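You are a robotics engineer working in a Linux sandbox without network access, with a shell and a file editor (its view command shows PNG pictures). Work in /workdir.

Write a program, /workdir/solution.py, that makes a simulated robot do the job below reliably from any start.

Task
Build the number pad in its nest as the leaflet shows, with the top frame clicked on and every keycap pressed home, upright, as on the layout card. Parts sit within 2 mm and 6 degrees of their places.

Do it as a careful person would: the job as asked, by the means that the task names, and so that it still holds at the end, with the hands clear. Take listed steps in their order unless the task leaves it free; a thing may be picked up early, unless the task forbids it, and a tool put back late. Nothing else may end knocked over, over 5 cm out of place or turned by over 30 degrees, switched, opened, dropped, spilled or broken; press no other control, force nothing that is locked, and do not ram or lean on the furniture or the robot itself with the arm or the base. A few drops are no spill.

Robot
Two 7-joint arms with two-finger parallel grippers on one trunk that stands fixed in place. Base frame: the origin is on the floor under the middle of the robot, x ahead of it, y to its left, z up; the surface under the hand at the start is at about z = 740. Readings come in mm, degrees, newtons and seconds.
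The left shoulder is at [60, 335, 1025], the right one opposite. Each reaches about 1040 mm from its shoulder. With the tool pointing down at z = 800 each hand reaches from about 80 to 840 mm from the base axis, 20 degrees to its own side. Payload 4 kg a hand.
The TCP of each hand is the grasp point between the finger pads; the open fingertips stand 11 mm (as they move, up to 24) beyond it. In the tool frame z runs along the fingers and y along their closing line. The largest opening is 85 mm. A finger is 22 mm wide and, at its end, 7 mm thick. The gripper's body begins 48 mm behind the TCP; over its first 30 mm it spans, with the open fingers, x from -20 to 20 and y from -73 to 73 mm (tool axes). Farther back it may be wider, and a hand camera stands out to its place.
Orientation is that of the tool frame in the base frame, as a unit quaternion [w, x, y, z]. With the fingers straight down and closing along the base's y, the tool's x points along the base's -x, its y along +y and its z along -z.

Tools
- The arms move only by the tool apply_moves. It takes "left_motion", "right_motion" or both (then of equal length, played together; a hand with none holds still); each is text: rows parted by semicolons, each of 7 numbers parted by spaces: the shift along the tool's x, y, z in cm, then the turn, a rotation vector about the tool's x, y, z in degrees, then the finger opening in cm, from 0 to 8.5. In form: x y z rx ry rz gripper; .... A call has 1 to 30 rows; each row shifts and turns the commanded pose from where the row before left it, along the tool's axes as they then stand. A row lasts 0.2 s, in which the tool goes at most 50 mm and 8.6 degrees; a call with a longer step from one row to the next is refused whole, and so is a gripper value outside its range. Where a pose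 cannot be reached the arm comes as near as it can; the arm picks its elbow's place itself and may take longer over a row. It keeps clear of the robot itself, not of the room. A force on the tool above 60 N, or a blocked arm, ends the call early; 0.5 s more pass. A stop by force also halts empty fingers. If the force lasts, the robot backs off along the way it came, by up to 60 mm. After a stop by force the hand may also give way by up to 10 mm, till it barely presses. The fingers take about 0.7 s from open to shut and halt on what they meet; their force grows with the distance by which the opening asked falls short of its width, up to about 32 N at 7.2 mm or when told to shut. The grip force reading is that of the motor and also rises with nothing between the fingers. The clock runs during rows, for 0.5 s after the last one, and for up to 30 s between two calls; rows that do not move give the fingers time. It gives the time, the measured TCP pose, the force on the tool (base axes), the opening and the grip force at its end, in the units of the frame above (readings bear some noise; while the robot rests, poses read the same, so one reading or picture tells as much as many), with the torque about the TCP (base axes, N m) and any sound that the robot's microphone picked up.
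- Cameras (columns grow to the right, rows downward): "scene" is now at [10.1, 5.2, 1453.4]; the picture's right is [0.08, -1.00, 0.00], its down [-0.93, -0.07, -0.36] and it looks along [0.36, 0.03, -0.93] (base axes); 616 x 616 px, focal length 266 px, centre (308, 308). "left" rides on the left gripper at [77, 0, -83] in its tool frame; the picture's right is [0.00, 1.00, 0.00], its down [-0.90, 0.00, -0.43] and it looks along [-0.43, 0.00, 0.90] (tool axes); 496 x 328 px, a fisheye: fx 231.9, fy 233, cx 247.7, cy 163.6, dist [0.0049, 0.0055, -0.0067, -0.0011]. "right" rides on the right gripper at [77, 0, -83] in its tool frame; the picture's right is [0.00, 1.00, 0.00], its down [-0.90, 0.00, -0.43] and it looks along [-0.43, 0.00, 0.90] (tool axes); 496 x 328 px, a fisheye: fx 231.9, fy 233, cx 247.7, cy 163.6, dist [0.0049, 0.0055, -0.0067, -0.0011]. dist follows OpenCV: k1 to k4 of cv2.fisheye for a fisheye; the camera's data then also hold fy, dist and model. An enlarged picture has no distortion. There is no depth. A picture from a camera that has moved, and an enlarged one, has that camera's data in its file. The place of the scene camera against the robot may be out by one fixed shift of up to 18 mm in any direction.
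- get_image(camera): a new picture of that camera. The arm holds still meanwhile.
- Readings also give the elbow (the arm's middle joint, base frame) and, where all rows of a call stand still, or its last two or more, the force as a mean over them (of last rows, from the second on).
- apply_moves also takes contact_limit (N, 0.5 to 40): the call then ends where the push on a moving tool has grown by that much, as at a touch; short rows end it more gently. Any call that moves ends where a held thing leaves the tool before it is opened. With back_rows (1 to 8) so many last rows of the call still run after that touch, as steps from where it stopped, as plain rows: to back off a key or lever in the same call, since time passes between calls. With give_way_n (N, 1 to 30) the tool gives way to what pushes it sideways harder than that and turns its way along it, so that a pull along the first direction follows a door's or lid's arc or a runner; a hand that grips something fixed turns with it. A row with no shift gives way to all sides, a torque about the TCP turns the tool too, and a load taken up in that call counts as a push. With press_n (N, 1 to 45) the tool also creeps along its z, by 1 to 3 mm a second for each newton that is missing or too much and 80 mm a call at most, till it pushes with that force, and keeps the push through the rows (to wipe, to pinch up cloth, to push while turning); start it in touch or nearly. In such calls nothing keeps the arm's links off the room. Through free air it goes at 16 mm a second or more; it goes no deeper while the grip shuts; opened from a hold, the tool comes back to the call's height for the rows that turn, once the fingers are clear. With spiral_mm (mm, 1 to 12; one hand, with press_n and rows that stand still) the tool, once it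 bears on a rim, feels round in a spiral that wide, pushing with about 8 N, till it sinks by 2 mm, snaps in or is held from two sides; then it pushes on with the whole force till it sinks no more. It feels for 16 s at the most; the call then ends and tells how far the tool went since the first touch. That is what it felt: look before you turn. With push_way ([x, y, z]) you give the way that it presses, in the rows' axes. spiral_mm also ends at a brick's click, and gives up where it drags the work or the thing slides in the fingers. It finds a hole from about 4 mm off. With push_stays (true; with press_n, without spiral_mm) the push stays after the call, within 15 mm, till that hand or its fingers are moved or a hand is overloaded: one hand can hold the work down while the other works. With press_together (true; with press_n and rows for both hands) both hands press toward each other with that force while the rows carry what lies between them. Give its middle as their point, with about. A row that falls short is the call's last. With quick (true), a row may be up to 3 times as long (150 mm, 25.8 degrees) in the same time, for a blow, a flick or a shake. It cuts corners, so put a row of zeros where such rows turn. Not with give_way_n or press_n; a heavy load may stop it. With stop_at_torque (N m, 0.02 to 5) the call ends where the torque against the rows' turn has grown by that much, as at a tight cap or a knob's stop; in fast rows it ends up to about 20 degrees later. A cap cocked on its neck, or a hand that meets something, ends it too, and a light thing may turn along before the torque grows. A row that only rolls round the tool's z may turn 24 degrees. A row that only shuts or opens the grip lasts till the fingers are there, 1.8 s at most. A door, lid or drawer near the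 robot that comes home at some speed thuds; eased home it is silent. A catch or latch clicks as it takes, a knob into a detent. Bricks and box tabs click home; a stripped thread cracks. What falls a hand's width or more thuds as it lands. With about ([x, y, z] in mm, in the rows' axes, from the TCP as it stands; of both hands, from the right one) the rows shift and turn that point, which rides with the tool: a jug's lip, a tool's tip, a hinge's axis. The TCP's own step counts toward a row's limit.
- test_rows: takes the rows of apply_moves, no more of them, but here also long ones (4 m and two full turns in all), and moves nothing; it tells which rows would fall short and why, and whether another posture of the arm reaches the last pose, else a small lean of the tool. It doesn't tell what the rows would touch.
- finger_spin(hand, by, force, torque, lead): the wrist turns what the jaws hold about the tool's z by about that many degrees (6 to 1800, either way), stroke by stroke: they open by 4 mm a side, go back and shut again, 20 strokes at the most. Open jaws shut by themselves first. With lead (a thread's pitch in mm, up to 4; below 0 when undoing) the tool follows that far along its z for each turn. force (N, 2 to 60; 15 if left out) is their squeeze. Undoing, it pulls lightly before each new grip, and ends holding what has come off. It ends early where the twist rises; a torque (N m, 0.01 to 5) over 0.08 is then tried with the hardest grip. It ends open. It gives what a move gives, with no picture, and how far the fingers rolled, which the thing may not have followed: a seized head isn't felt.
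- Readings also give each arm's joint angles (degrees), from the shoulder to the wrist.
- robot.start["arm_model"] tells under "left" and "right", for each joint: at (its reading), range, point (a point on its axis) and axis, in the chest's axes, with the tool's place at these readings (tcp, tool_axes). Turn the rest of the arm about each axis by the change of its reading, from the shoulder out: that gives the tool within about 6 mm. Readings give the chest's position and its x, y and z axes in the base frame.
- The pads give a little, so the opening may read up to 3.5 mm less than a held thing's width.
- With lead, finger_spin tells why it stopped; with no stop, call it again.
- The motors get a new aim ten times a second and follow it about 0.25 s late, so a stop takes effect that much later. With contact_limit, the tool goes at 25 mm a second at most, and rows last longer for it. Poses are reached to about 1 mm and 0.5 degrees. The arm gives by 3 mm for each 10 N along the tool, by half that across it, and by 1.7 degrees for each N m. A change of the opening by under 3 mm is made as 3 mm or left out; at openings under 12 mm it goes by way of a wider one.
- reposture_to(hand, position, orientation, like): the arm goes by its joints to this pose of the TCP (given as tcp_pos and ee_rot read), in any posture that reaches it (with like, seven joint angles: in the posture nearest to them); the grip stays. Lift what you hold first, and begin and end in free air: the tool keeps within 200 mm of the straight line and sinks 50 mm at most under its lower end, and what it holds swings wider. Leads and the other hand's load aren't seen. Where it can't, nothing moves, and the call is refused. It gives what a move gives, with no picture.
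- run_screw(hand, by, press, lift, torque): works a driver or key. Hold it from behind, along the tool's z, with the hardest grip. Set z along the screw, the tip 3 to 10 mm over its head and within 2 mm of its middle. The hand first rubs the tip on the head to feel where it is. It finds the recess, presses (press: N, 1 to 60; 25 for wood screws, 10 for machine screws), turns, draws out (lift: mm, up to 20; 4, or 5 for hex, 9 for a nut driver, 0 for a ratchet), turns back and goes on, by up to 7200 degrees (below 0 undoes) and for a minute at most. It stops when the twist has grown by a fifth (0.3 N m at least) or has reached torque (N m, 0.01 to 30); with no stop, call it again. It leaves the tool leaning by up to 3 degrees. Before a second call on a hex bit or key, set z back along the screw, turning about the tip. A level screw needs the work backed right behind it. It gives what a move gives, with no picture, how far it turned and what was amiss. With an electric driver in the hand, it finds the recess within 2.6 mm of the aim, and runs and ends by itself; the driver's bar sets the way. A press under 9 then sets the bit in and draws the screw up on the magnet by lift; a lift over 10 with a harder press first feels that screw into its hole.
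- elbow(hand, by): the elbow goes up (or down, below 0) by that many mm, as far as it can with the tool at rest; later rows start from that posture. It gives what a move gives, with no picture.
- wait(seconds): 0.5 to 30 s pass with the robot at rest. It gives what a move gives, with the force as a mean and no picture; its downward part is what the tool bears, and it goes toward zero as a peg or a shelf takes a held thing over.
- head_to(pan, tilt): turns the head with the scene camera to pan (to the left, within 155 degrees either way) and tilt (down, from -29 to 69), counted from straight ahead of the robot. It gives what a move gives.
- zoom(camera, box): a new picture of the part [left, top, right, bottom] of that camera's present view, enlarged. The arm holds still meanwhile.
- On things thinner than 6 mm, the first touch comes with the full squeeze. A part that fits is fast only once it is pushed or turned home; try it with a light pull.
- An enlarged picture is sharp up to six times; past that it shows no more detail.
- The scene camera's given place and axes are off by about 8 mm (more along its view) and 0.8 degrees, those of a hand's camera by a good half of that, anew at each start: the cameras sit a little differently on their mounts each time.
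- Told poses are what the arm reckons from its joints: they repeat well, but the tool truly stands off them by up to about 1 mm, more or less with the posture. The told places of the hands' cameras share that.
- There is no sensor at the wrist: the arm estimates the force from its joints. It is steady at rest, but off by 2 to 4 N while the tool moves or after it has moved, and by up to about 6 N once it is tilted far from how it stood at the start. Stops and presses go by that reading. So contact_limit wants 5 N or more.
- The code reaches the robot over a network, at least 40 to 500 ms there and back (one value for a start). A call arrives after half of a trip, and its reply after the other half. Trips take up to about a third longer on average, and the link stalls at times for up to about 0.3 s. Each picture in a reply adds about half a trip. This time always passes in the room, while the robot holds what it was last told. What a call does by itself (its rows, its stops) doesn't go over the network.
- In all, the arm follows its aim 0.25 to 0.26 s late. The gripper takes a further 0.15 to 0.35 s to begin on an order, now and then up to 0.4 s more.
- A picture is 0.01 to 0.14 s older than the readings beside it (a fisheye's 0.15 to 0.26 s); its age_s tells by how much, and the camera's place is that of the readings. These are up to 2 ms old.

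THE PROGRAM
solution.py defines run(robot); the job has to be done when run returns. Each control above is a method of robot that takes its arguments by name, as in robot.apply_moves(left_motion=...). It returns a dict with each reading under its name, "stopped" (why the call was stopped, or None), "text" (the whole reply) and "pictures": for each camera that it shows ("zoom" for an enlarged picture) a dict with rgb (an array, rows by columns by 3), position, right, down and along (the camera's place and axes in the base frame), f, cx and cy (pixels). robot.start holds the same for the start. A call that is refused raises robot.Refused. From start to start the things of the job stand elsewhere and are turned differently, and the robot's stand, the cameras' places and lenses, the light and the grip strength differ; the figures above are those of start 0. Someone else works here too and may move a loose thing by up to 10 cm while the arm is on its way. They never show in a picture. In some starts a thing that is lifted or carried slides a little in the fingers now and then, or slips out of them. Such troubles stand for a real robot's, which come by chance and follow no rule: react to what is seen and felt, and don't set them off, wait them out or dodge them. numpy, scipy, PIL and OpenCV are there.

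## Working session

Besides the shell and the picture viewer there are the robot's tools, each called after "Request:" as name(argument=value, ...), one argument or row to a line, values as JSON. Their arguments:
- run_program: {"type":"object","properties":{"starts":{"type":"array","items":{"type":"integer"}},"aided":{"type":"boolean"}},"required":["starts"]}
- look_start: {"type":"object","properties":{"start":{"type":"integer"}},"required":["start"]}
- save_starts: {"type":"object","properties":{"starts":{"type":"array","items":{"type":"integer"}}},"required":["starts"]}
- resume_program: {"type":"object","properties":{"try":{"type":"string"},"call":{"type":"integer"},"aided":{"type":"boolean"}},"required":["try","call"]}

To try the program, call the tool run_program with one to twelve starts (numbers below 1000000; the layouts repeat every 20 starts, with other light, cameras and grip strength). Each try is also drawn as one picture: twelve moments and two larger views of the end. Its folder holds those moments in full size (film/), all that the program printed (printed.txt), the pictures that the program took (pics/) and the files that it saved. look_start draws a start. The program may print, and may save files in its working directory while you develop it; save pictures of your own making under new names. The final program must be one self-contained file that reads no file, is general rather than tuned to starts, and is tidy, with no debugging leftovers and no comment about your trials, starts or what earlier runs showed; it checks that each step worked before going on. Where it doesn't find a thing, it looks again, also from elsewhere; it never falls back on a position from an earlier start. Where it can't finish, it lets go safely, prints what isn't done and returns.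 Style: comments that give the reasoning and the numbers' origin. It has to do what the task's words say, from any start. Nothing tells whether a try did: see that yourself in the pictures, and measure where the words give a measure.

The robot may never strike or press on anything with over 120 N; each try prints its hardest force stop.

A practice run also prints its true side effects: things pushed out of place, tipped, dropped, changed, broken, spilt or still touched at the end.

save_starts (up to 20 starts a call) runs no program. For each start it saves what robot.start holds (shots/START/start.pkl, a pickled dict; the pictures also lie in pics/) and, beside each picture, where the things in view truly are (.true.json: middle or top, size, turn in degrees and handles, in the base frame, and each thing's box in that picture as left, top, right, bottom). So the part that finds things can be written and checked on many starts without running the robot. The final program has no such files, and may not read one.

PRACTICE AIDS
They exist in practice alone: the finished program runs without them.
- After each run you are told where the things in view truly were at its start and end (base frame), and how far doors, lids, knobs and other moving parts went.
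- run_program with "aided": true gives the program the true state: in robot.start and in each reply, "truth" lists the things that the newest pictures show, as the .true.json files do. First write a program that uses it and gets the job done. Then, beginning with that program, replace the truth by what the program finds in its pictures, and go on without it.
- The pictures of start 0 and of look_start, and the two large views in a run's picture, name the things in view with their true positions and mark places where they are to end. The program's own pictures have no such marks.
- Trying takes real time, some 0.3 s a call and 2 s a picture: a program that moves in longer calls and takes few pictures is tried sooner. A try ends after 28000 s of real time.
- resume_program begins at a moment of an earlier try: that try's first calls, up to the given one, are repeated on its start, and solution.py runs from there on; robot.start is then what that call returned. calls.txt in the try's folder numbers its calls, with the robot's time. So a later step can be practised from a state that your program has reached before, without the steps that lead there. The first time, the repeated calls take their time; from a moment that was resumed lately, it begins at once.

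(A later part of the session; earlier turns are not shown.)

```bash
cd /workdir && cat src/60_mat.py && sed -n 1,330p src/70_job.py
```

```text
# ----------------------------------------------------------------------- mat

class Mat:
    """A plan of the work mat from one scene picture: how far it reaches, where it is bare,
    and what has changed since the `first` plan."""

    HALF, STEP = 600, 4.0

    def __init__(self, picture, nest, first=None):
        self.centre, self.first = nest[:3, 3], first or self
        grid = picture.grid(pose(self.centre), self.HALF, self.STEP)
        self.rgb = sample(cv2.GaussianBlur(picture.rgb, (0, 0), 1.2), grid)
        self.changes = (np.abs(np.log((self.rgb + 25) / (self.first.rgb + 25))).max(2) > 0.15).astype(np.uint8)
        ticks = np.arange(-self.HALF, self.HALF + 1, self.STEP)
        self.points = self.centre[:2] + np.stack(np.meshgrid(ticks, ticks, indexing='ij'), -1)
        # Round the nest the mat's colour is the commonest. Its sheen shifts red more than blue
        # against green; shadows keep its hue, but so does the far darker floor.
        near = np.abs(ticks) < 180
        colour = np.log(self.rgb + 5) @ [[1, 0, 0], [-1, 1, -1], [0, 0, 1]]
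        bare = (np.abs(colour - np.median(colour[near][:, near], (0, 1))) < [0.3, 0.7, 0.17]).all(2).astype(np.uint8)
        _, patches, stats, _ = cv2.connectedComponentsWithStats(cv2.morphologyEx(bare, cv2.MORPH_OPEN, np.ones((3, 3))))
        bare = (patches == 1 + stats[1:, cv2.CC_STAT_AREA].argmax()).astype(np.uint8)
        # Closing by 44 mm wipes out the keycaps, which are tracked one by one.
        bare = cv2.morphologyEx(bare, cv2.MORPH_CLOSE, cv2.getStructuringElement(cv2.MORPH_ELLIPSE, (11, 11)))
        outline = max(cv2.findContours(bare, cv2.RETR_EXTERNAL, cv2.CHAIN_APPROX_SIMPLE)[0], key=cv2.contourArea)
        self.area = cv2.fillPoly(np.zeros_like(bare), [outline], 1)
        self.room = self.STEP * cv2.distanceTransform(np.pad(bare, 1), cv2.DIST_L2, 5)[1:-1, 1:-1]
        # What cuts into the mat behind the nest is the leaflet and the layout card.
        cards = cv2.dilate(1 - self.area, np.ones((3, 3))) * np.outer(ticks > 80, np.abs(ticks) < 400)
        self.cards = self.STEP * cv2.distanceTransform(cards, cv2.DIST_L2, 5)

    def cell(self, point):
        cell = np.round((point[:2] - self.centre[:2] + self.HALF) / self.STEP).astype(int)
        return tuple(np.clip(cell, 0, len(self.area) - 1))

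    def holds(self, point):
        """Whether the point lies on the mat or on something that lies on it. The cards stand outside."""
        return bool(self.area[self.cell(point)])

    def room_at(self, point):
        """Distance to the mat's edge or to the nearest thing larger than a keycap."""
        return self.room[self.cell(point)]

    def depth_in_cards(self, point):
        """How far the point lies behind a card's face, which leans back by 28 degrees."""
        return self.cards[self.cell(point - [0.5 * (point[2] - self.centre[2]), 0, 0])]

    def changed_at(self, point):
        """Whether anything has changed within 20 mm, by which a raised thing shifts in the plan."""
        i, j = self.cell(point)
        return self.changes[max(i - 5, 0):i + 6, max(j - 5, 0):j + 6].sum() > 5

    def newcomers(self):
        """Offsets from the nest of cap-sized changes beyond the mat, nearest first."""
        _, _, stats, middles = cv2.connectedComponentsWithStats(self.changes * (1 - self.area))
        offsets = [self.STEP * middle[::-1] - self.HALF for (_, _, width, height, area), middle in zip(stats, middles)
                   if area > 8 and max(width, height) < 14]
        return sorted(offsets, key=np.linalg.norm)

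    def room_among(self, caps):
        """The room in each cell, with these caps counted too."""
        return np.min([self.room] + [np.linalg.norm(self.points - cap.middle[:2], axis=2) - 10 for cap in caps], 0)

    def free_spot(self, caps):
        """A bare place near the nest, with room for a leaning hand."""
        # Both arms work best some 450 mm straight ahead.
        merit = np.minimum(self.room_among(caps), 55) - 0.04 * np.linalg.norm(self.points - [450, 0], axis=2)
        return self.points[np.unravel_index(merit.argmax(), merit.shape)]

    def edge_at(self, y):
        """The x of the mat's near edge, which is the table's."""
        column = self.cell(np.array([0, y]))[1]
        return np.median(self.points[self.area[:, column - 10:column + 11].argmax(0), 0, 0]) - self.STEP / 2

    def ways_out(self, start, caps):
        """Values of y at the near edge to slide a layer to from `start`, the least crowded way first."""
        room = self.room_among(caps)

        def crowding(y):
            way = np.linspace(start[:2], (self.edge_at(y) + 30, y), 30)
            return np.linalg.norm(way[-1] - way[0]) * sum(max(1, 45 - room[self.cell(point)]) ** 2 for point in way)

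        return sorted(start[1] + np.arange(-200, 201, 8), key=crowding)


# ----------------------------------------------------------------------- job

# A cap squirts out of a grip under 2.5 mm deep. At this depth its stem is 2.5 mm into the hole
# when the fingertips reach the seated caps.
CAP_GRIP_DEPTH = 4.0
DOUBTFUL, CLEAR = 0.5, 0.68      # scores above which a cap's pose is likely, and sure
# Widths between the pads: an upright cap near its top, any cap across its skirt, its stem,
# and the most for a cap that lies anyhow.
NEAR_TOP, SKIRT, STEM, ANYHOW = 16.2, 17.9, 7.9, 24.0

# Where the gripper's body begins, and the camera's housing, in the tool's frame.
HAND_CORNERS = np.vstack([rectangle(40, 132, -48), rectangle(40, 40, -70, 77)])

# A way to take a keycap: the fingertips' frame, the width between them, and by how many degrees
# to turn it up before it is set down at the free spot. With None for that, it goes to its hole.
Grasp = namedtuple('Grasp', 'tips width turn_up')
# A planned grasp: the arm, the tool's pose at the grip, the width, and the cap's pose when let go.
Transfer = namedtuple('Transfer', 'arm grasp width release')


class Job:

    def __init__(self, robot):
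        self.robot = robot
        self.arms = [Arm(robot, 'left'), Arm(robot, 'right')]
        self.scene = Camera(robot, 'scene', robot.start['pictures']['scene'])
        self.nest = self.mat = self.spot = None
        self.loose = []          # loose keycaps as last seen
        self.snags = []          # transfers that have failed since the last good grip
        self.phantoms = []       # places where a closer look has shown an unclear cap to be none
        self.brought = None      # the key that was last carried toward its hole
        self.done = []           # names of the layers and keys that are in place

    def use(self, arm):
        """Only one arm is over the work at a time."""
        for other in self.arms:
            if other is not arm:
                other.park()
        return arm

    def clear_hands(self):
        self.use(None)

    def overview(self, point, radius):
        self.clear_hands()
        return self.scene.look(point, radius)

    def scene_views(self, offsets, radius):
        """Places at these offsets from the nest, each with its picture by the scene camera."""
        for x, y in offsets:
            place = self.nest[:3, 3] + [x, y, 0]
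            yield place, self.overview(place, radius)

    def hand_views(self, offsets, radius, yaws=(0,)):
        """The same by a hand camera, from high enough to take the place in and to clear the cards."""
        for (x, y), yaw in product(offsets, yaws):
            place = self.nest[:3, 3] + [x, y, 0]
            arm = self.arms[int(place[1] < 0)]
            hover = flat(*place, arm.sign * yaw) @ pose((-radius / 3, 0, 40 + radius)) @ DOWN
            if self.use(arm).effort([hover]) < np.inf:
                arm.travel(hover, grip=85, still=2)
                yield place, arm.look(place, radius)

    def attempt(self, what, step, tries):
        """Repeat `step` till it reports success, letting go and backing off after each mishap."""
        for _ in range(tries):
            try:
                if step():
                    return
            except Mishap as mishap:
                print('%s: %s' % (what, mishap))
                self.let_go()
        raise Mishap('gave up on ' + what)

    def let_go(self):
        for arm in self.arms:
            if arm.holding:
                # Whatever may still be between the fingers is set down first.
                arm.lower(raised(arm.tool, arm.table + tip_reach(arm.opening) + 2 - arm.tool[2, 3]))
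                arm.set_grip(arm.opening + 10)
            arm.rise()

    # The nest

    def find_nest(self):
        """Place the nest by the scene camera, good to some 30 mm; turn the head if it doesn't show."""
        for pan in (None, 0, 35, -35):
            if pan is not None:
                self.robot.head_to(pan=pan, tilt=58)
                self.scene = Camera(self.robot, 'scene', self.robot.get_image(camera='scene')['pictures']['scene'])
            middle = flat(480, 0, TABLE_Z)
            picture = self.overview(middle[:3, 3], 380)
            score, self.nest = search(picture, NEST, [middle @ flat(0, 0, 0, a) for a in range(-90, 90, 4)], 300, 3)[0]
            if score > 0.55:
                return True
        return False

    def calibrate(self, arm):
        """Measure the hand camera's misplacement and the nest's pose together.

        The misplacement turns with the hand while the nest doesn't, so three views tell them
        apart, all but their heights. A touch on the case's floor settles those.
        """
        views, nest = [], self.nest
        for yaw in (0, 90, 180):
            self.use(arm).travel(flat(*nest[:2, 3], TABLE_Z + 120, arm.sign * yaw) @ pose((15, 0, 0)) @ DOWN,
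                                 grip=85, still=2)
            picture = arm.look(nest[:3, 3], 130)
            guesses = [search(picture, NEST, [nest @ flat(0, 0, dz, a) for a in (-4, -2, 0, 2, 4)], 45, 1.5)[0]
                       for dz in (-12, -6, 0, 6, 12)]
            seen, agreement = fit(picture, NEST, max(guesses, key=lambda guess: guess[0])[1],
                                  [10, 10, 10, 2, 2, 3], (5, 2, 1, 0.6))
            if agreement < 0.7:
                raise Mishap('the nest is not clear in the hand camera')
            # The gold contacts mark the keypad's top.
            seen = max((seen @ flat(0, 0, 0, a) for a in (0, 180)), key=lambda T: search(picture, CONTACTS, [T], 2, 0.4)[0][0])
            views.append((arm.tool, arm.tool @ np.linalg.inv(arm.tool @ arm.camera.error) @ seen))
            arm.camera.error, nest = self.solve_views(views, TABLE_Z)
        floor = tool_at(flat(*nest[:2, 3], TABLE_Z + FLOOR, arm.sign * 90), 0)
        arm.go(raised(floor, 25), grip=0)
        if not arm.move(raised(floor, -25), row_mm=3, contact_limit=6):
            raise Mishap('the floor of the case was not felt')
        arm.camera.error, arm.nest = self.solve_views(views, arm.tool[2, 3] - tip_reach(0) - FLOOR)
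        self.nest = arm.nest
        arm.rise()
        return True

    @staticmethod
    def solve_views(views, table):
        """The camera's error and the nest's pose that make (tool, nest as seen) pairs agree."""
        corners, first = rectangle(140, 120, PLATE), views[0][1]

        def nest(x):
            return flat(*first[:2, 3] + x[6:8], table, yaw_of(first) + x[8])

        def misses(x):
            seen = [apply(tool @ nudge(x[:6]) @ np.linalg.inv(tool) @ T, corners) for tool, T in views]
            # Told poses are good to about 0.7 mm, the camera's place to 5 mm and 0.5 degrees.
            return np.r_[np.ravel(seen - apply(nest(x), corners)) / 0.7, x[:6] / [5, 5, 5, 0.5, 0.5, 0.5]]

        x = least_squares(misses, np.zeros(9)).x
        return nudge(x[:6]), nest(x)

    def calibrate_scene(self):
        """Set the scene camera right by the nest that the hands have measured."""
        picture = self.overview(self.nest[:3, 3], 130)
        seen = search(picture, NEST, [self.nest @ flat(0, 0, 0, a) for a in (-2, 0, 2)], 45, 2)[0][1]
        seen, agreement = fit(picture, NEST, seen, [30, 30, 20, 0.6, 0.6, 2], (8, 4, 2, 1.5, 1))
        if agreement < 0.7:
            raise Mishap('the nest is not clear in the scene camera')
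        self.scene.error = self.nest @ np.linalg.inv(seen) @ self.scene.error
        return True

    # The three layers

    @staticmethod
    def fit_layer(picture, layer, *how):
        """As `fit`. The two sheets have one outline, so the colour of the face has to agree too."""
        T, agreement = fit(picture, layer.shape, *how)
        face = picture.grid(T, 25, 2)
        face = picture.shows(layer.colour, face)[sample(picture.clear, face) > 0] if layer.colour else [1]
        return T, agreement * (np.sum(face) > 0.3 * len(face))

    def find_layer(self, layer):
        """Look on the left, where the parts rest stands, then in the nest, then farther round."""
        tiles = [(-30, 260), (0, 0), (0, -260), (-200, 260), (-200, 0)]
        for views in (self.scene_views(tiles, 210), self.hand_views(tiles[:3], 170)):
            best, most = None, 0.55
            for place, picture in views:
                middle = raised(pose(place), PEDESTAL)
                found = search(picture, layer.shape, [middle @ flat(0, 0, 0, a) for a in range(0, 360, 4)], 180, 1.5)
                # The other sheet may match better, so the best few different places are tried.
                for k, (_, T) in enumerate(found[:12]):
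                    if all(apart(T, other) > 20 for _, other in found[:k]):
                        T, agreement = self.fit_layer(picture, layer, T, [5, 5, 6, 8, 3, 4], (5, 2.5, 1.5))
                        if agreement > 0.8:
                            return T
                        if agreement > most:
                            best, most = T, agreement
            if best is not None:
                return best
        raise Mishap('not found')

    def view_layer(self, arm, layer, T):
        """The layer's pose near T, by the hand camera."""
        picture = arm.look(T[:3, 3], 75)
        best, most = None, 0.55
        # Mostly it lies flat, as high as the pedestals and the case's floor. Else its far end is
        # caught on the pins, or it has fallen and lies lower or leans sideways on something.
        for (roll, pitch), level in product(((0, 0), (0, -6), (12, 0), (-12, 0)), (PEDESTAL, 24, 8, 0)):
            guesses = [flat(*T[:2, 3], arm.table + level, yaw_of(T) + a) @ nudge([0, 0, 0, roll, pitch, 0])
                       for a in [*range(-12, 13, 3), *range(168, 193, 3)]]
            guess = search(picture, layer.shape, guesses, 22, 1)[0][1]
            seen, agreement = self.fit_layer(picture, layer, guess, [3, 3, 3, 5, 5, 3], (4, 2, 1, 0.6))
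            if agreement > 0.85:
                return seen
            if agreement > most:
                best, most = seen, agreement
        if best is None:
            raise Mishap('not where it was')
        return best

    def layer_grasp(self, arm, layer, T, half_turn):
        """Fingers at the middle of the long sides, where the case's walls leave gaps for them."""
        tips = flat(*T[:2, 3], T[2, 3] + layer.tips[0], yaw_of(T))
        if apart(T, arm.nest) < 10:
            tips = raised(arm.nest, max(tips[2, 3] - arm.table, layer.seat + 0.5))
        elif tilt_of(T) > 4:
            tips = T @ pose((0, 0, layer.tips[0]))
        elif T[0, 3] - self.mat.edge_at(T[1, 3]) < 18:
            # It stands over the table's edge, which the fingers pass by 7 mm.
            tips = tips @ pose(((self.mat.edge_at(T[1, 3]) - 18 - T[0, 3]) * np.sign(T[0, 0]), 0, 0))
        return tool_at(tips @ flat(0, 0, 0, half_turn), layer.width)

    def lay(self, layer):
        """One attempt to bring a layer from wherever it lies into the case."""
        T = self.find_layer(layer)
        efforts = {}
        for arm, half_turn in product(self.arms, (0, 180)):
            grasp = self.layer_grasp(arm, layer, T, half_turn)
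            target = self.layer_grasp(arm, layer, raised(arm.nest, layer.seat), half_turn)
            efforts[arm, half_turn] = arm.effort([arm.above(grasp), grasp, arm.above(grasp), arm.above(target)])
        arm, half_turn = min(efforts, key=efforts.get)
        if efforts[arm, half_turn] == np.inf:
            raise Mishap('out of reach')
        for _ in range(4):
            hover = tool_at(flat(*T[:3, 3], yaw_of(T) + half_turn), layer.width)
            self.use(arm).travel(arm.above(hover), grip=layer.width + 12, still=2)
            T = self.view_layer(arm, layer, T)
            # In the case no corner stands more than 2.5 mm off; one on a wall or pin is 6 mm up.
            off = apply(np.linalg.inv(raised(arm.nest, layer.seat)) @ T, layer.body) - layer.body
            if np.abs(off).max() < 3:
                return layer is not TOP_FRAME or self.press(arm, pose((0, 0, FRAME_TOP)), (32, 42))
            grasp, slack = self.layer_grasp(arm, layer, T, half_turn), layer.tips[1] - layer.tips[0]
            arm.travel(grasp @ pose((0, 0, -14)))
            if arm.lower(grasp, row_mm=4) < slack:
                arm.set_grip(layer.width - layer.squeeze, holding=True)
            # The tips swing down as they close. If they meet something then, they lift the hand.
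            if not arm.holding or arm.tool[2, 3] - grasp[2, 3] > slack:
                self.slide_layer(arm, layer, T)
                break
            self.place_layer(arm, layer, np.linalg.inv(arm.tool) @ T)
            T = raised(arm.nest, layer.seat)
        return False

    def slide_layer(self, arm, layer, T):
        """Slide a fallen layer, which the fingers can't get under, toward the table's edge."""
        # A pinch on the mat won't lift a sheet, but takes it along. Elsewhere the tips press on
        # its face; they slip after a while, so that is good for a short way only.
        pinched = arm.holding and apply(T, layer.body)[:, 2].min() < arm.table + 2.5
        if not pinched:
            arm.set_grip(layer.width + 12)
            arm.move(arm.aim @ pose((0, 0, -22)))
            arm.set_grip(24)
            arm.lower(arm.aim @ pose((0, 0, 35)))
        for y in self.mat.ways_out(T[:3, 3], self.loose):
            # It ends lengthwise with its middle 11 mm inside the edge, so that it doesn't tip over.
            shift = np.array([self.mat.edge_at(y) + 11, y]) - T[:2, 3]
            share = 1 if pinched else min(1, 70 / np.linalg.norm(shift))
            end = flat(*T[:2, 3] + share * shift, 0, -share * wrap(yaw_of(T), 180)) @ flat(*-T[:2, 3], 0) @ arm.tool
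            if arm.effort([end]) < np.inf:
                arm.move(end, row_mm=5, press_n=6 if pinched else 8, contact_limit=20)
                break
        arm.set_grip(arm.opening + 10)
        arm.rise(row_mm=15)

    def place_layer(self, arm, layer, held):
        """The rubber sheet may squash to any opening asked, so only the camera tells whether it is held."""
        # It is carried low, just over the pins and the other parts, so that a slip does little.
        hover = raised(arm.nest, PINS + 10) @ np.linalg.inv(held)
        arm.go(raised(arm.aim, max(0, hover[2, 3] - arm.aim[2, 3])), row_mm=15)
        for _ in range(3):
            arm.go(hover, still=2)
            picture = arm.look(arm.nest[:3, 3] + [0, 0, PINS], 85)
            expected = arm.tool @ held
            guesses = [expected @ nudge([0, 0, 0, 0, pitch, 0]) for pitch in (0, -5, 5)]
            gripped = layer._replace(shape=layer.shape.narrowed((arm.opening + 0.3) / layer.width))
            T, agreement = self.fit_layer(picture, gripped, search(picture, gripped.shape, guesses, 10, 0.8)[0][1],
                                          [4, 3, 3, 2, 6, 3], (3, 1.5, 0.8, 0.6), expected, arm.tool[:3, :3])
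            if agreement < 0.65:
                print('the %s: not seen in the fingers' % layer.name)
                break
            held = np.linalg.inv(arm.tool) @ T
            picture.hide(apply(T, layer.body * [1.04, 1.06, 1]))
            nest = self.refit_nest(arm, picture, NEST)
            arm.go(raised(nest, PINS + 2) @ np.linalg.inv(held), still=1)
            # Down till the fingertips are all but on the floor, or the frame on the walls.
            goal = raised(nest, layer.seat + 1) @ np.linalg.inv(held)
            goal = raised(goal, max(0, nest[2, 3] + FLOOR + 0.5 + tip_reach(layer.width) - goal[2, 3]))
            if arm.lower(goal, row_mm=2) < 2.5:
                break
        arm.set_grip(layer.width + 9)
        arm.rise()

    @staticmethod
    def refit_nest(arm, picture, shape):
        """The nest as reckoned in this posture, which may differ from others by a millimetre."""
        nest, agreement = fit(picture, shape, arm.nest, [1.0, 1.0, 0.3, 0.15, 0.15, 0.4], (1.8, 0.9, 0.5))
        return nest if agreement > 0.4 else arm.nest

    def press(self, arm, place, forces):
        """Press with shut fingers on that place of the nest; returns whether a snap was heard."""
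        top = arm.nest @ place
        yaw = yaw_of(top) + 90 * round((yaw_of(arm.tool @ DOWN) - yaw_of(top)) / 90)
        start = tool_at(flat(*top[:3, 3], yaw), 0)
        if arm.grip > 0:
            arm.set_grip(0)
        for force in forces:
            arm.go(raised(start, 4))
            before = len(arm.heard)
            arm.move(still=10, press_n=force)
            snapped = 'snap' in arm.heard[before:]
            arm.move(raised(start, 20))
            if snapped:
                break
        arm.rise()
        return snapped

    # Finding the keycaps

    def seated(self):
        return tuple(name for name in KEYS if name in self.done)

    def on_pad(self, point):
        return (np.abs(apply(np.linalg.inv(self.nest), point))[:2] < [53, 34]).all()

    def cap_at(self, picture, table, tint, pixel):
        """What the blob at this pixel is as a cap, judged by what it would lie on."""
```

```bash
cd /workdir && sed -n 330,740p src/70_job.py
```

```text
        """What the blob at this pixel is as a cap, judged by what it would lie on."""
        if self.on_pad(picture.onto(pixel, table + FRAME_TOP + 10)):
            cap = identify_cap(picture, tint, pixel, table + FRAME_TOP, 6)
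        elif self.mat.room_at(picture.onto(pixel, table + 10)) > 8:
            cap = identify_cap(picture, tint, pixel, table, 0)
            return cap if cap.score > DOUBTFUL else cap._replace(name=None, tilt=None)
        else:
            cap = identify_cap(picture, tint, pixel, table + 6, 6)
            # The lowest level but the table, in a hole of the carrier, is 4 mm up.
            if cap.level < table + 2:
                cap = identify_cap(picture, tint, pixel, table, 0)
        return cap if cap.score > CLEAR else cap._replace(name=None, tilt=None)

    def caps_in(self, picture, nest, place, radius, tints=tuple(INK_TINTS)):
        """The loose caps round that place, best first."""
        for corners in BOLT_TABS + [apply(self.seat(np.eye(4), name), CAP_BODY * [1.15, 1.15, 1]) for name in self.seated()]:
            picture.hide(apply(nest, corners))
        caps, table = [], nest[2, 3]
        for tint in tints:
            for pixel, strength in blobs(picture, np.r_[place[:2], table], radius, tint):
                # The cards beyond the mat show drawings of caps, and the nest has glints; those never change.
                point = picture.onto(pixel, table + 10)
                on_mat, changed = self.mat.holds(point), self.mat.changed_at(point)
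                if on_mat or changed:
                    cap = self.cap_at(picture, table, tint, pixel)
                    if cap.tilt is not None or on_mat and strength > 0.45 and (changed or self.mat.room_at(point) > 14):
                        caps.append(cap)
        return distinct(cap for cap in caps if cap.score > CLEAR or all(cap.distance(p) > 20 for p in self.phantoms))

    def note(self, caps):
        """Take newly seen caps into the list of loose ones, in place of older accounts."""
        self.loose = caps + [old for old in self.loose if not any(old.rivals(cap) for cap in caps)]

    def forget(self, cap):
        self.loose = [other for other in self.loose if other.distance(cap.middle) > 14]

    def candidate(self, name):
        """The cap to move next for that key: one in the way on the pad, its own, or else a
        tipped one of its colour, which shows no name."""
        def failures(cap):
            return sum(cap.distance(snag.grasp[:3, 3]) < 20 for snag in self.snags)

        caps = [cap for cap in self.loose if cap.name or failures(cap) < 6]
        choice = ([cap for cap in caps if self.on_pad(cap.middle)] or [cap for cap in caps if cap.name == name]
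                  or [cap for cap in caps if not cap.name and cap.tint == CAP_TINTS[name]])
        return max(choice, key=lambda cap: cap.score - 0.1 * failures(cap), default=None)

    def survey(self):
        """Look for the caps that aren't in yet: on the mat tile by tile, beyond it where something
        has changed, and then with the hands, which see behind things."""
        wanted = [name for name in KEYS if name not in self.done]
        self.mat = Mat(self.overview(self.nest[:3, 3], Mat.HALF), self.nest, self.mat and self.mat.first)
        tiles = [(x, y) for y in (110, -130, -370) for x in (-110, 110)]
        stages = [(self.scene_views(tiles, 130), 170), (self.scene_views([(-110, 350), (110, 350)], 130), 170),
                  (self.scene_views(self.mat.newcomers()[:5], 130), 40),
                  (self.hand_views([(0, 0)], 90, (0, 90, 180)), 90), (self.hand_views(tiles, 150), 150)]
        self.loose = []
        for views, radius in stages:
            for place, picture in views:
                self.loose = distinct(self.loose + self.caps_in(picture, self.nest, place, radius))
                if set(wanted) <= {cap.name for cap in self.loose}:
                    return True
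            # Enough of each colour, and the next one among them?
            if Counter(cap.tint for cap in self.loose) >= Counter(CAP_TINTS[name] for name in wanted) and self.candidate(wanted[0]):
                break
        return True

    def view_cap(self, arm, cap):
        """The cap at that place as the hand camera shows it."""
        self.forget(cap)
        seen = self.caps_in(arm.look(cap.middle, 52), arm.nest, cap.middle, 48, (cap.tint,))
        seen = [other for other in seen if other.distance(cap.middle) < 28]
        if not seen:
            if cap.score < CLEAR:
                self.phantoms.append(cap.middle)
            raise Mishap('not where it was')
        self.note(seen)
        return min(seen, key=lambda other: other.distance(cap.middle))

    # Moving the keycaps

    def grasps(self, cap):
        """Lists of ways to take this cap, the better lists first."""
        yaw = np.degrees(np.arctan2(-cap.pose[0, 1], cap.pose[1, 1]))
        quarters = (0, 90, 180, 270)

        def grasps(height, yaws, width, turn_up=0, leans=(0,)):
            # A finger is wider than a cap. Set off its middle, it passes what the cap lies against.
            return [Grasp(flat(*cap.middle[:2], cap.level + height, yaw + a) @ nudge([aside, 0, 0, 0, lean, 0]), width, turn_up)
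                    for aside, a, lean in product((0, -5, 5) if turn_up == 0 else (0,), yaws, leans)]

        # When all else fails it is taken deep and carried to the free spot, to drop into some rest.
        anyhow = grasps(5, range(0, 360, 45), ANYHOW)
        if cap.tilt is None:
            return [anyhow]
        if cap.tilt == UPRIGHT:
            # The shallow grip for the hole needs a sure level, which only the table gives.
            # Beyond the upright hand's reach the hand leans, and brings the cap nearer first.
            sure = cap.name and cap.level < self.nest[2, 3] + 2
            return [grasps(CAP_HEIGHT - CAP_GRIP_DEPTH, quarters, NEAR_TOP, None) if sure else [],
                    *(grasps(11.5, quarters, NEAR_TOP + 0.5, 0, {-lean, lean}) for lean in (0, 12, 24)), anyhow]
        # A tipped cap is taken across the axis it tips about, just above the carrier's height, and
        # set down one resting pose further up. That leans the hand by 48 degrees, camera uppermost.
        # Where that can't be done, the cap is first brought to the free spot as it lies.
        at_spot = self.spot is not None and cap.distance(self.spot) < 15
        if cap.tilt != ON_TOP:
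            return [grasps(11.5, [180], SKIRT, LEANING if cap.tilt == LEANING else ON_SIDE - LEANING),
                    [] if at_spot else grasps(11.5, (0, 180), SKIRT, 0, (0, -15, 15)), anyhow]
        # From its top onto its side takes another 30 degrees at the grip, and so the free spot's room.
        return [grasps(7.5, quarters, SKIRT, 78, [-30]) if at_spot else grasps(12, quarters, STEM), [], anyhow]

    def risk(self, cap, arm, grasp, width):
        """What speaks against this grasp, in rows: things close by, and its own earlier failure."""
        outer = self.clear_of(width) / 2 + 4
        pads = apply(grasp, [(x, y, tip_reach(width)) for x in (-8, 8) for y in (-outer, outer)])
        cost = 6 * cap.distance(pads.mean(0)) + sum(2 * max(0, 8 - self.mat.room_at(pad)) for pad in pads)
        # The case is the one wall that a cap may lie against.
        fingers = apply(np.linalg.inv(self.nest) @ grasp, [(x, y, tip_reach(width)) for x in (-11, 0, 11)
                                                           for y in (-outer - 7, 4 - outer, outer - 4, outer + 7)])
        cost += 200 * max(0, (FRAME[4] + [1, 1, FRAME_TOP - 9] - np.abs(fingers)).min(1).max())
        others = [other.middle for other in self.loose if not other.rivals(cap)]
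        others += [apply(self.seat(self.nest, name), CAP_MIDDLE) for name in self.seated()]
        for other in others:
            cost += sum(10 * max(0, 18 - np.linalg.norm((other - pad)[:2])) for pad in pads if pad[2] < other[2] + 8)
        hand = apply(grasp, HAND_CORNERS)
        cost += 40 * max(self.mat.depth_in_cards(corner) for corner in [*pads, *hand])
        cost += sum(max(0, 30 - self.mat.room_at(corner)) for corner in hand if corner[2] < self.nest[2, 3] + 60)
        for snag in self.snags:
            if apart(snag.grasp, grasp) < 20:
                cost += 100 * (snag.arm is arm) + 100 * (abs(snag.grasp[:3, 1] @ grasp[:3, 1]) > 0.9)
        return cost

    @staticmethod
    def clear_of(width):
        """The opening that leaves some 6 mm of play on each side of a cap."""
        return max(30, width + 12)

    def free_spot(self, arm, cap):
        """A bare place to set this cap down. It stays the same as long as it is free."""
        others = [other for other in self.loose if not other.rivals(cap)]
        if self.spot is None or self.mat.room_at(self.spot) < 35 or any(other.distance(self.spot) < 45 for other in others):
            self.spot = self.mat.free_spot(others)
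        return np.r_[self.spot, arm.table]

    def releases(self, arm, cap, grasp):
        """Poses in which this arm might let the cap go at the free spot."""
        spot = self.free_spot(arm, cap)
        # Turning up happens about the closing line, with the hand leaning back toward its shoulder.
        way = spot - arm.shoulder
        for aside in (0, -45, 45):
            yaw = np.degrees(np.arctan2(way[1], way[0])) + aside + (180 if grasp.turn_up else 0)
            yield resting(spot, turn('z', yaw) @ turn('y', grasp.turn_up) @ turn('z', -yaw_of(grasp.tips)) @ cap.pose[:3, :3])

    def plan(self, cap):
        """The cheapest way to move this cap on."""
        best, cheapest = None, np.inf
        for rank, grasps in enumerate(self.grasps(cap)):
            for arm, way in product(self.arms, grasps):
                grasp = tool_at(way.tips, way.width)
                cost = 250 * rank + self.risk(cap, arm, grasp, way.width)
                if cost >= cheapest or cost + arm.effort([arm.above(grasp), grasp]) >= cheapest:
                    continue
                for release in [None] if way.turn_up is None else self.releases(arm, cap, way):
                    end = (self.seat(arm.nest, cap.name) if release is None else release) @ np.linalg.inv(cap.pose) @ grasp
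                    total = cost + arm.effort([arm.above(grasp), grasp, arm.above(grasp), arm.above(end), end])
                    if total < cheapest:
                        best, cheapest = Transfer(arm, grasp, way.width, release), total
        if best is None:
            for arm in self.arms:
                arm.reset_posture()
            raise Mishap('out of reach')
        return best

    @contextmanager
    def trying(self, transfer):
        """After a mishap the transfer counts against itself, and no cap's place is trusted."""
        try:
            yield
        except Mishap:
            self.snags.append(transfer)
            self.loose = []
            raise

    def approach(self, cap):
        """Hover over the cap till the plan made from there holds; returns the cap and the plan."""
        transfer = self.plan(cap)
        for look in range(4):
            with self.trying(transfer):
                arm = self.use(transfer.arm)
                arm.travel(arm.above(transfer.grasp), grip=self.clear_of(transfer.width), still=2)
                cap = self.view_cap(arm, cap)
            if cap.score < CLEAR and look == 0:
                # Glare can wipe out a legend; from another side it shows.
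                self.snags.append(transfer)
            transfer = self.plan(cap)
            miss = np.abs(step_of(np.linalg.inv(arm.tool) @ arm.above(transfer.grasp)))
            if transfer.arm is arm and miss[:3].max() < 12 and miss[3:].max() < 20:
                break
        return cap, transfer

    def pick_cap(self, cap, transfer):
        """Returns the cap's pose in the tool's frame."""
        arm = self.use(transfer.arm)
        arm.travel(raised(transfer.grasp, 18), grip=self.clear_of(transfer.width))
        short = arm.lower(transfer.grasp, row_mm=4)
        # A cap that lies anyhow is taken as deep as the things round it allow.
        if short > (11 if transfer.width == ANYHOW else 2):
            raise Mishap('the fingers met something')
        if short > 2:
            arm.move(raised(arm.aim, 0.7))
        self.forget(cap)
        self.grip_cap(arm, transfer.width)
        held = np.linalg.inv(arm.tool) @ cap.pose
        held[1, 3] -= apply(held, CAP_MIDDLE)[1]      # the fingers centre it
        self.check_held(arm)
        arm.rise(row_mm=15)
        self.check_held(arm)
        return held

    @staticmethod
    def grip_cap(arm, width):
        """Some 8 N, from 2 mm short of its width. Out of a hard grip the tapered cap shoots far if it slips."""
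        for opening in np.arange(width - 2, 4, -3.1):
            arm.set_grip(opening)
            if arm.squeezes:
                arm.holding = True
                break

    @staticmethod
    def check_held(arm):
        if not arm.squeezes:
            arm.holding = False
            raise Mishap('the cap is not in the fingers')

    def set_down(self, arm, cap, release, held):
        goal = raised(release, 0.3) @ np.linalg.inv(held)
        arm.travel(raised(goal, 10))
        self.check_held(arm)
        arm.lower(goal, row_mm=2)
        arm.set_grip(self.clear_of(arm.opening))
        arm.rise(row_mm=15)
        expected = cap._replace(pose=release)
        arm.travel(arm.above(tool_at(flat(*expected.middle, yaw_of(arm.tool @ DOWN)), 16)), still=2)
        self.view_cap(arm, expected)

    def comb_keys(self, tint):
        """A cap that lies on the seated keys doesn't show against them: feel for it, row by row."""
        arm = self.use(self.arms[int(self.nest[1, 3] < 0)])
        for name in self.seated()[::3]:
            row = arm.nest @ pose((HOLES[name][0], 0, KEY_TOP))
            grasp = tool_at(raised(row, 2.5), ANYHOW)
            arm.travel(raised(grasp, 16), grip=80)
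            arm.lower(grasp, row_mm=4)
            self.grip_cap(arm, ANYHOW)
            if arm.holding:
                cap = Cap(None, tint, None, resting(row[:3, 3], row[:3, :3]), 0.0)
                release = resting(self.free_spot(arm, cap), row[:3, :3])
                self.set_down(arm, cap, release, np.linalg.inv(arm.tool) @ cap.pose)
                return True
        return False

    # The keys

    @staticmethod
    def seat(nest, name):
        return nest @ pose((*HOLES[name], KEY_TOP))

    def fit_key(self, name):
        """One step toward getting this key in: put it in, or else turn or move a cap."""
        # A cap that slipped over its hole may well have dropped into it.
        brought, self.brought = self.brought, None
        if brought == name and self.in_holes([name]):
            return self.press_key(name)
        if not self.candidate(name):
            self.survey()
        if not self.candidate(name):
            self.phantoms = []
            if not self.comb_keys(CAP_TINTS[name]):
                raise Mishap('not found')
            return False
        cap, transfer = self.approach(self.candidate(name))
        arm, release = transfer.arm, transfer.release
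        if release is None and cap.name != name:
            return False
        with self.trying(transfer):
            held = self.pick_cap(cap, transfer)
            self.snags = []
            if release is None:
                self.brought = name
                held = self.insert(arm, name, held)
                self.brought = None
                if held is None:
                    if not self.in_holes([name]):
                        raise Mishap('not in its hole')
                    return self.press_key(name)
                # It is held too deep or askew: set it down for a new grip.
                release = resting(self.free_spot(arm, cap), self.nest[:3, :3])
            self.set_down(arm, cap, release, held)
        return False

    def insert(self, arm, name, held):
        """Start the stem in its hole and let go; the cap drops the rest of the way.

        If it doesn't enter, the fingers keep it, and its pose in them is returned.
        """
        shape = cap_shape(CAP_TINTS[name], name)
        entry = FRAME_TOP + CAP_HEIGHT - KEY_TOP      # height over its seat at which the stem enters
        # The camera judges least well toward itself, so the later tries feel that way.
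        for aside in (0, 0.9, -0.9):
            arm.travel(raised(self.seat(arm.nest, name), entry + 8) @ np.linalg.inv(held), still=2)
            self.check_held(arm)
            expected = arm.tool @ held
            picture = arm.look(expected[:3, 3] - [0, 0, 8], 52)
            # Between the pads it can slide, and swing about the closing line.
            guesses = [arm.tool @ nudge([0, 0, 0, 0, pitch, 0]) @ held for pitch in (0, -7, 7, -14, 14)]
            guesses = [pose(expected[:3, 3], guess[:3, :3]) for guess in guesses]
            T, agreement = fit(picture, shape, search(picture, shape, guesses, 6, 0.3)[0][1],
                               [3, 1, 1, 1.5, 6, 2], (1.0, 0.5, 0.4), expected, arm.tool[:3, :3])
            if agreement < 0.4:
                break
            held = np.linalg.inv(arm.tool) @ T
            picture.hide(apply(T, CAP_CORNERS * [1.1, 1.1, 1]))
            nest = self.refit_nest(arm, picture, pad_shape(self.seated()))
            seated = self.seat(nest, name) @ np.linalg.inv(held) @ pose((aside, 0, 0))
            # The height over `seated` at which the fingertips are level with the neighbouring keys.
            level = nest[2, 3] + KEY_TOP - apply(seated, rectangle(20, 20, tip_reach(NEAR_TOP)))[:, 2].min()
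            if level > entry - 1.3:
                break
            arm.go(raised(seated, entry + 2), still=1)
            # Down till the stem is well in or the fingertips rest on the keys; a stop above both is the rim.
            if arm.lower(raised(seated, 2), row_mm=1.2) + 2 < (entry + max(level, 3)) / 2:
                self.check_held(arm)
                arm.move(raised(arm.aim, 0.7))
                arm.set_grip(25)
                arm.move(raised(arm.aim, 14), row_mm=8)
                return None
        return held

    def hand_over_pad(self, place, grip, turned=0):
        """Bring the nearer hand's fingertips to that place of the nest, square to the pad."""
        arm = self.use(min(self.arms, key=lambda arm: apart(arm.tool, self.nest)))
        yaw = wrap(yaw_of(arm.tool @ DOWN) - yaw_of(arm.nest) + turned - arm.sign * 135) + arm.sign * 135
        arm.travel(tool_at(arm.nest @ flat(*place, 90 * round(yaw / 90)), grip), grip=grip, still=2)
        return arm

    def in_holes(self, names, turned=0):
        """Which of these keys show their legend upright at their seat. A cap that stands on the
        frame is 6 mm higher, which shifts its legend by 3 mm in the slanted view."""
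        middle = np.mean([HOLES[name] for name in names], 0)
        # Shut fingers, ready to press, leave one key in view; open ones leave all.
        height, grip, radius = (30, 0, 37) if len(names) == 1 else (55, 85, 62)
        arm = self.hand_over_pad((*middle, KEY_TOP + height), grip, turned)
        picture = arm.look(apply(arm.nest, (*middle, KEY_TOP)), radius)
        return {name for name in names if legend_match(picture, self.seat(arm.nest, name), name, 1.75) > 0.75}

    def press_key(self, name):
        """Press a key home; it snaps at about 10 N."""
        arm = min(self.arms, key=lambda arm: apart(arm.tool, self.nest))
        if not self.press(arm, pose((*HOLES[name], KEY_TOP)), (16, 28)):
            print('key %s: pressed with 28 N, but no snap was heard' % name)
        return True

    def inspect(self):
        """Strike from the list of things done each key that isn't seen in its place."""
        if any('pop' in arm.heard for arm in self.arms):
            # Some key has come loose again, by too little to see.
            for name in self.in_holes(KEYS):
                self.press(self.hand_over_pad((*HOLES[name], KEY_TOP + 20), 0), pose((*HOLES[name], KEY_TOP)), (16,))
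        seen = self.in_holes(KEYS)
        if len(seen) < len(KEYS):
            seen |= self.in_holes(KEYS, turned=90)
        self.done = [name for name in self.done if name in seen or name not in KEYS]
        return True

    # The whole

    def build(self):
        self.attempt('the nest', self.find_nest, 1)
        for arm in reversed(self.arms):
            self.attempt('the %s camera' % arm.side, partial(self.calibrate, arm), 3)
        self.attempt('the scene camera', self.calibrate_scene, 3)
        self.attempt('the keycaps', self.survey, 3)
        for layer in LAYERS:
            self.attempt('the ' + layer.name, partial(self.lay, layer), 12)
            self.done.append(layer.name)
        for _ in range(3):
            for name in KEYS:
                if name not in self.done:
                    # Turning up takes as many as four steps for each tipped cap.
                    self.attempt('key ' + name, partial(self.fit_key, name), 24)
                    self.done.append(name)
            self.attempt('the last look', self.inspect, 3)
            if set(KEYS) <= set(self.done):
                return


def run(robot):
    job = Job(robot)
    for step in (job.build, job.let_go, job.clear_hands):
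        try:
            step()
        except (Mishap, robot.Refused) as problem:
            print('Stopped:', problem)
    missing = [name for name in [layer.name for layer in LAYERS] + KEYS if name not in job.done]
    print('Not done: ' + ', '.join(missing) if missing else 'The number pad is built.')
```

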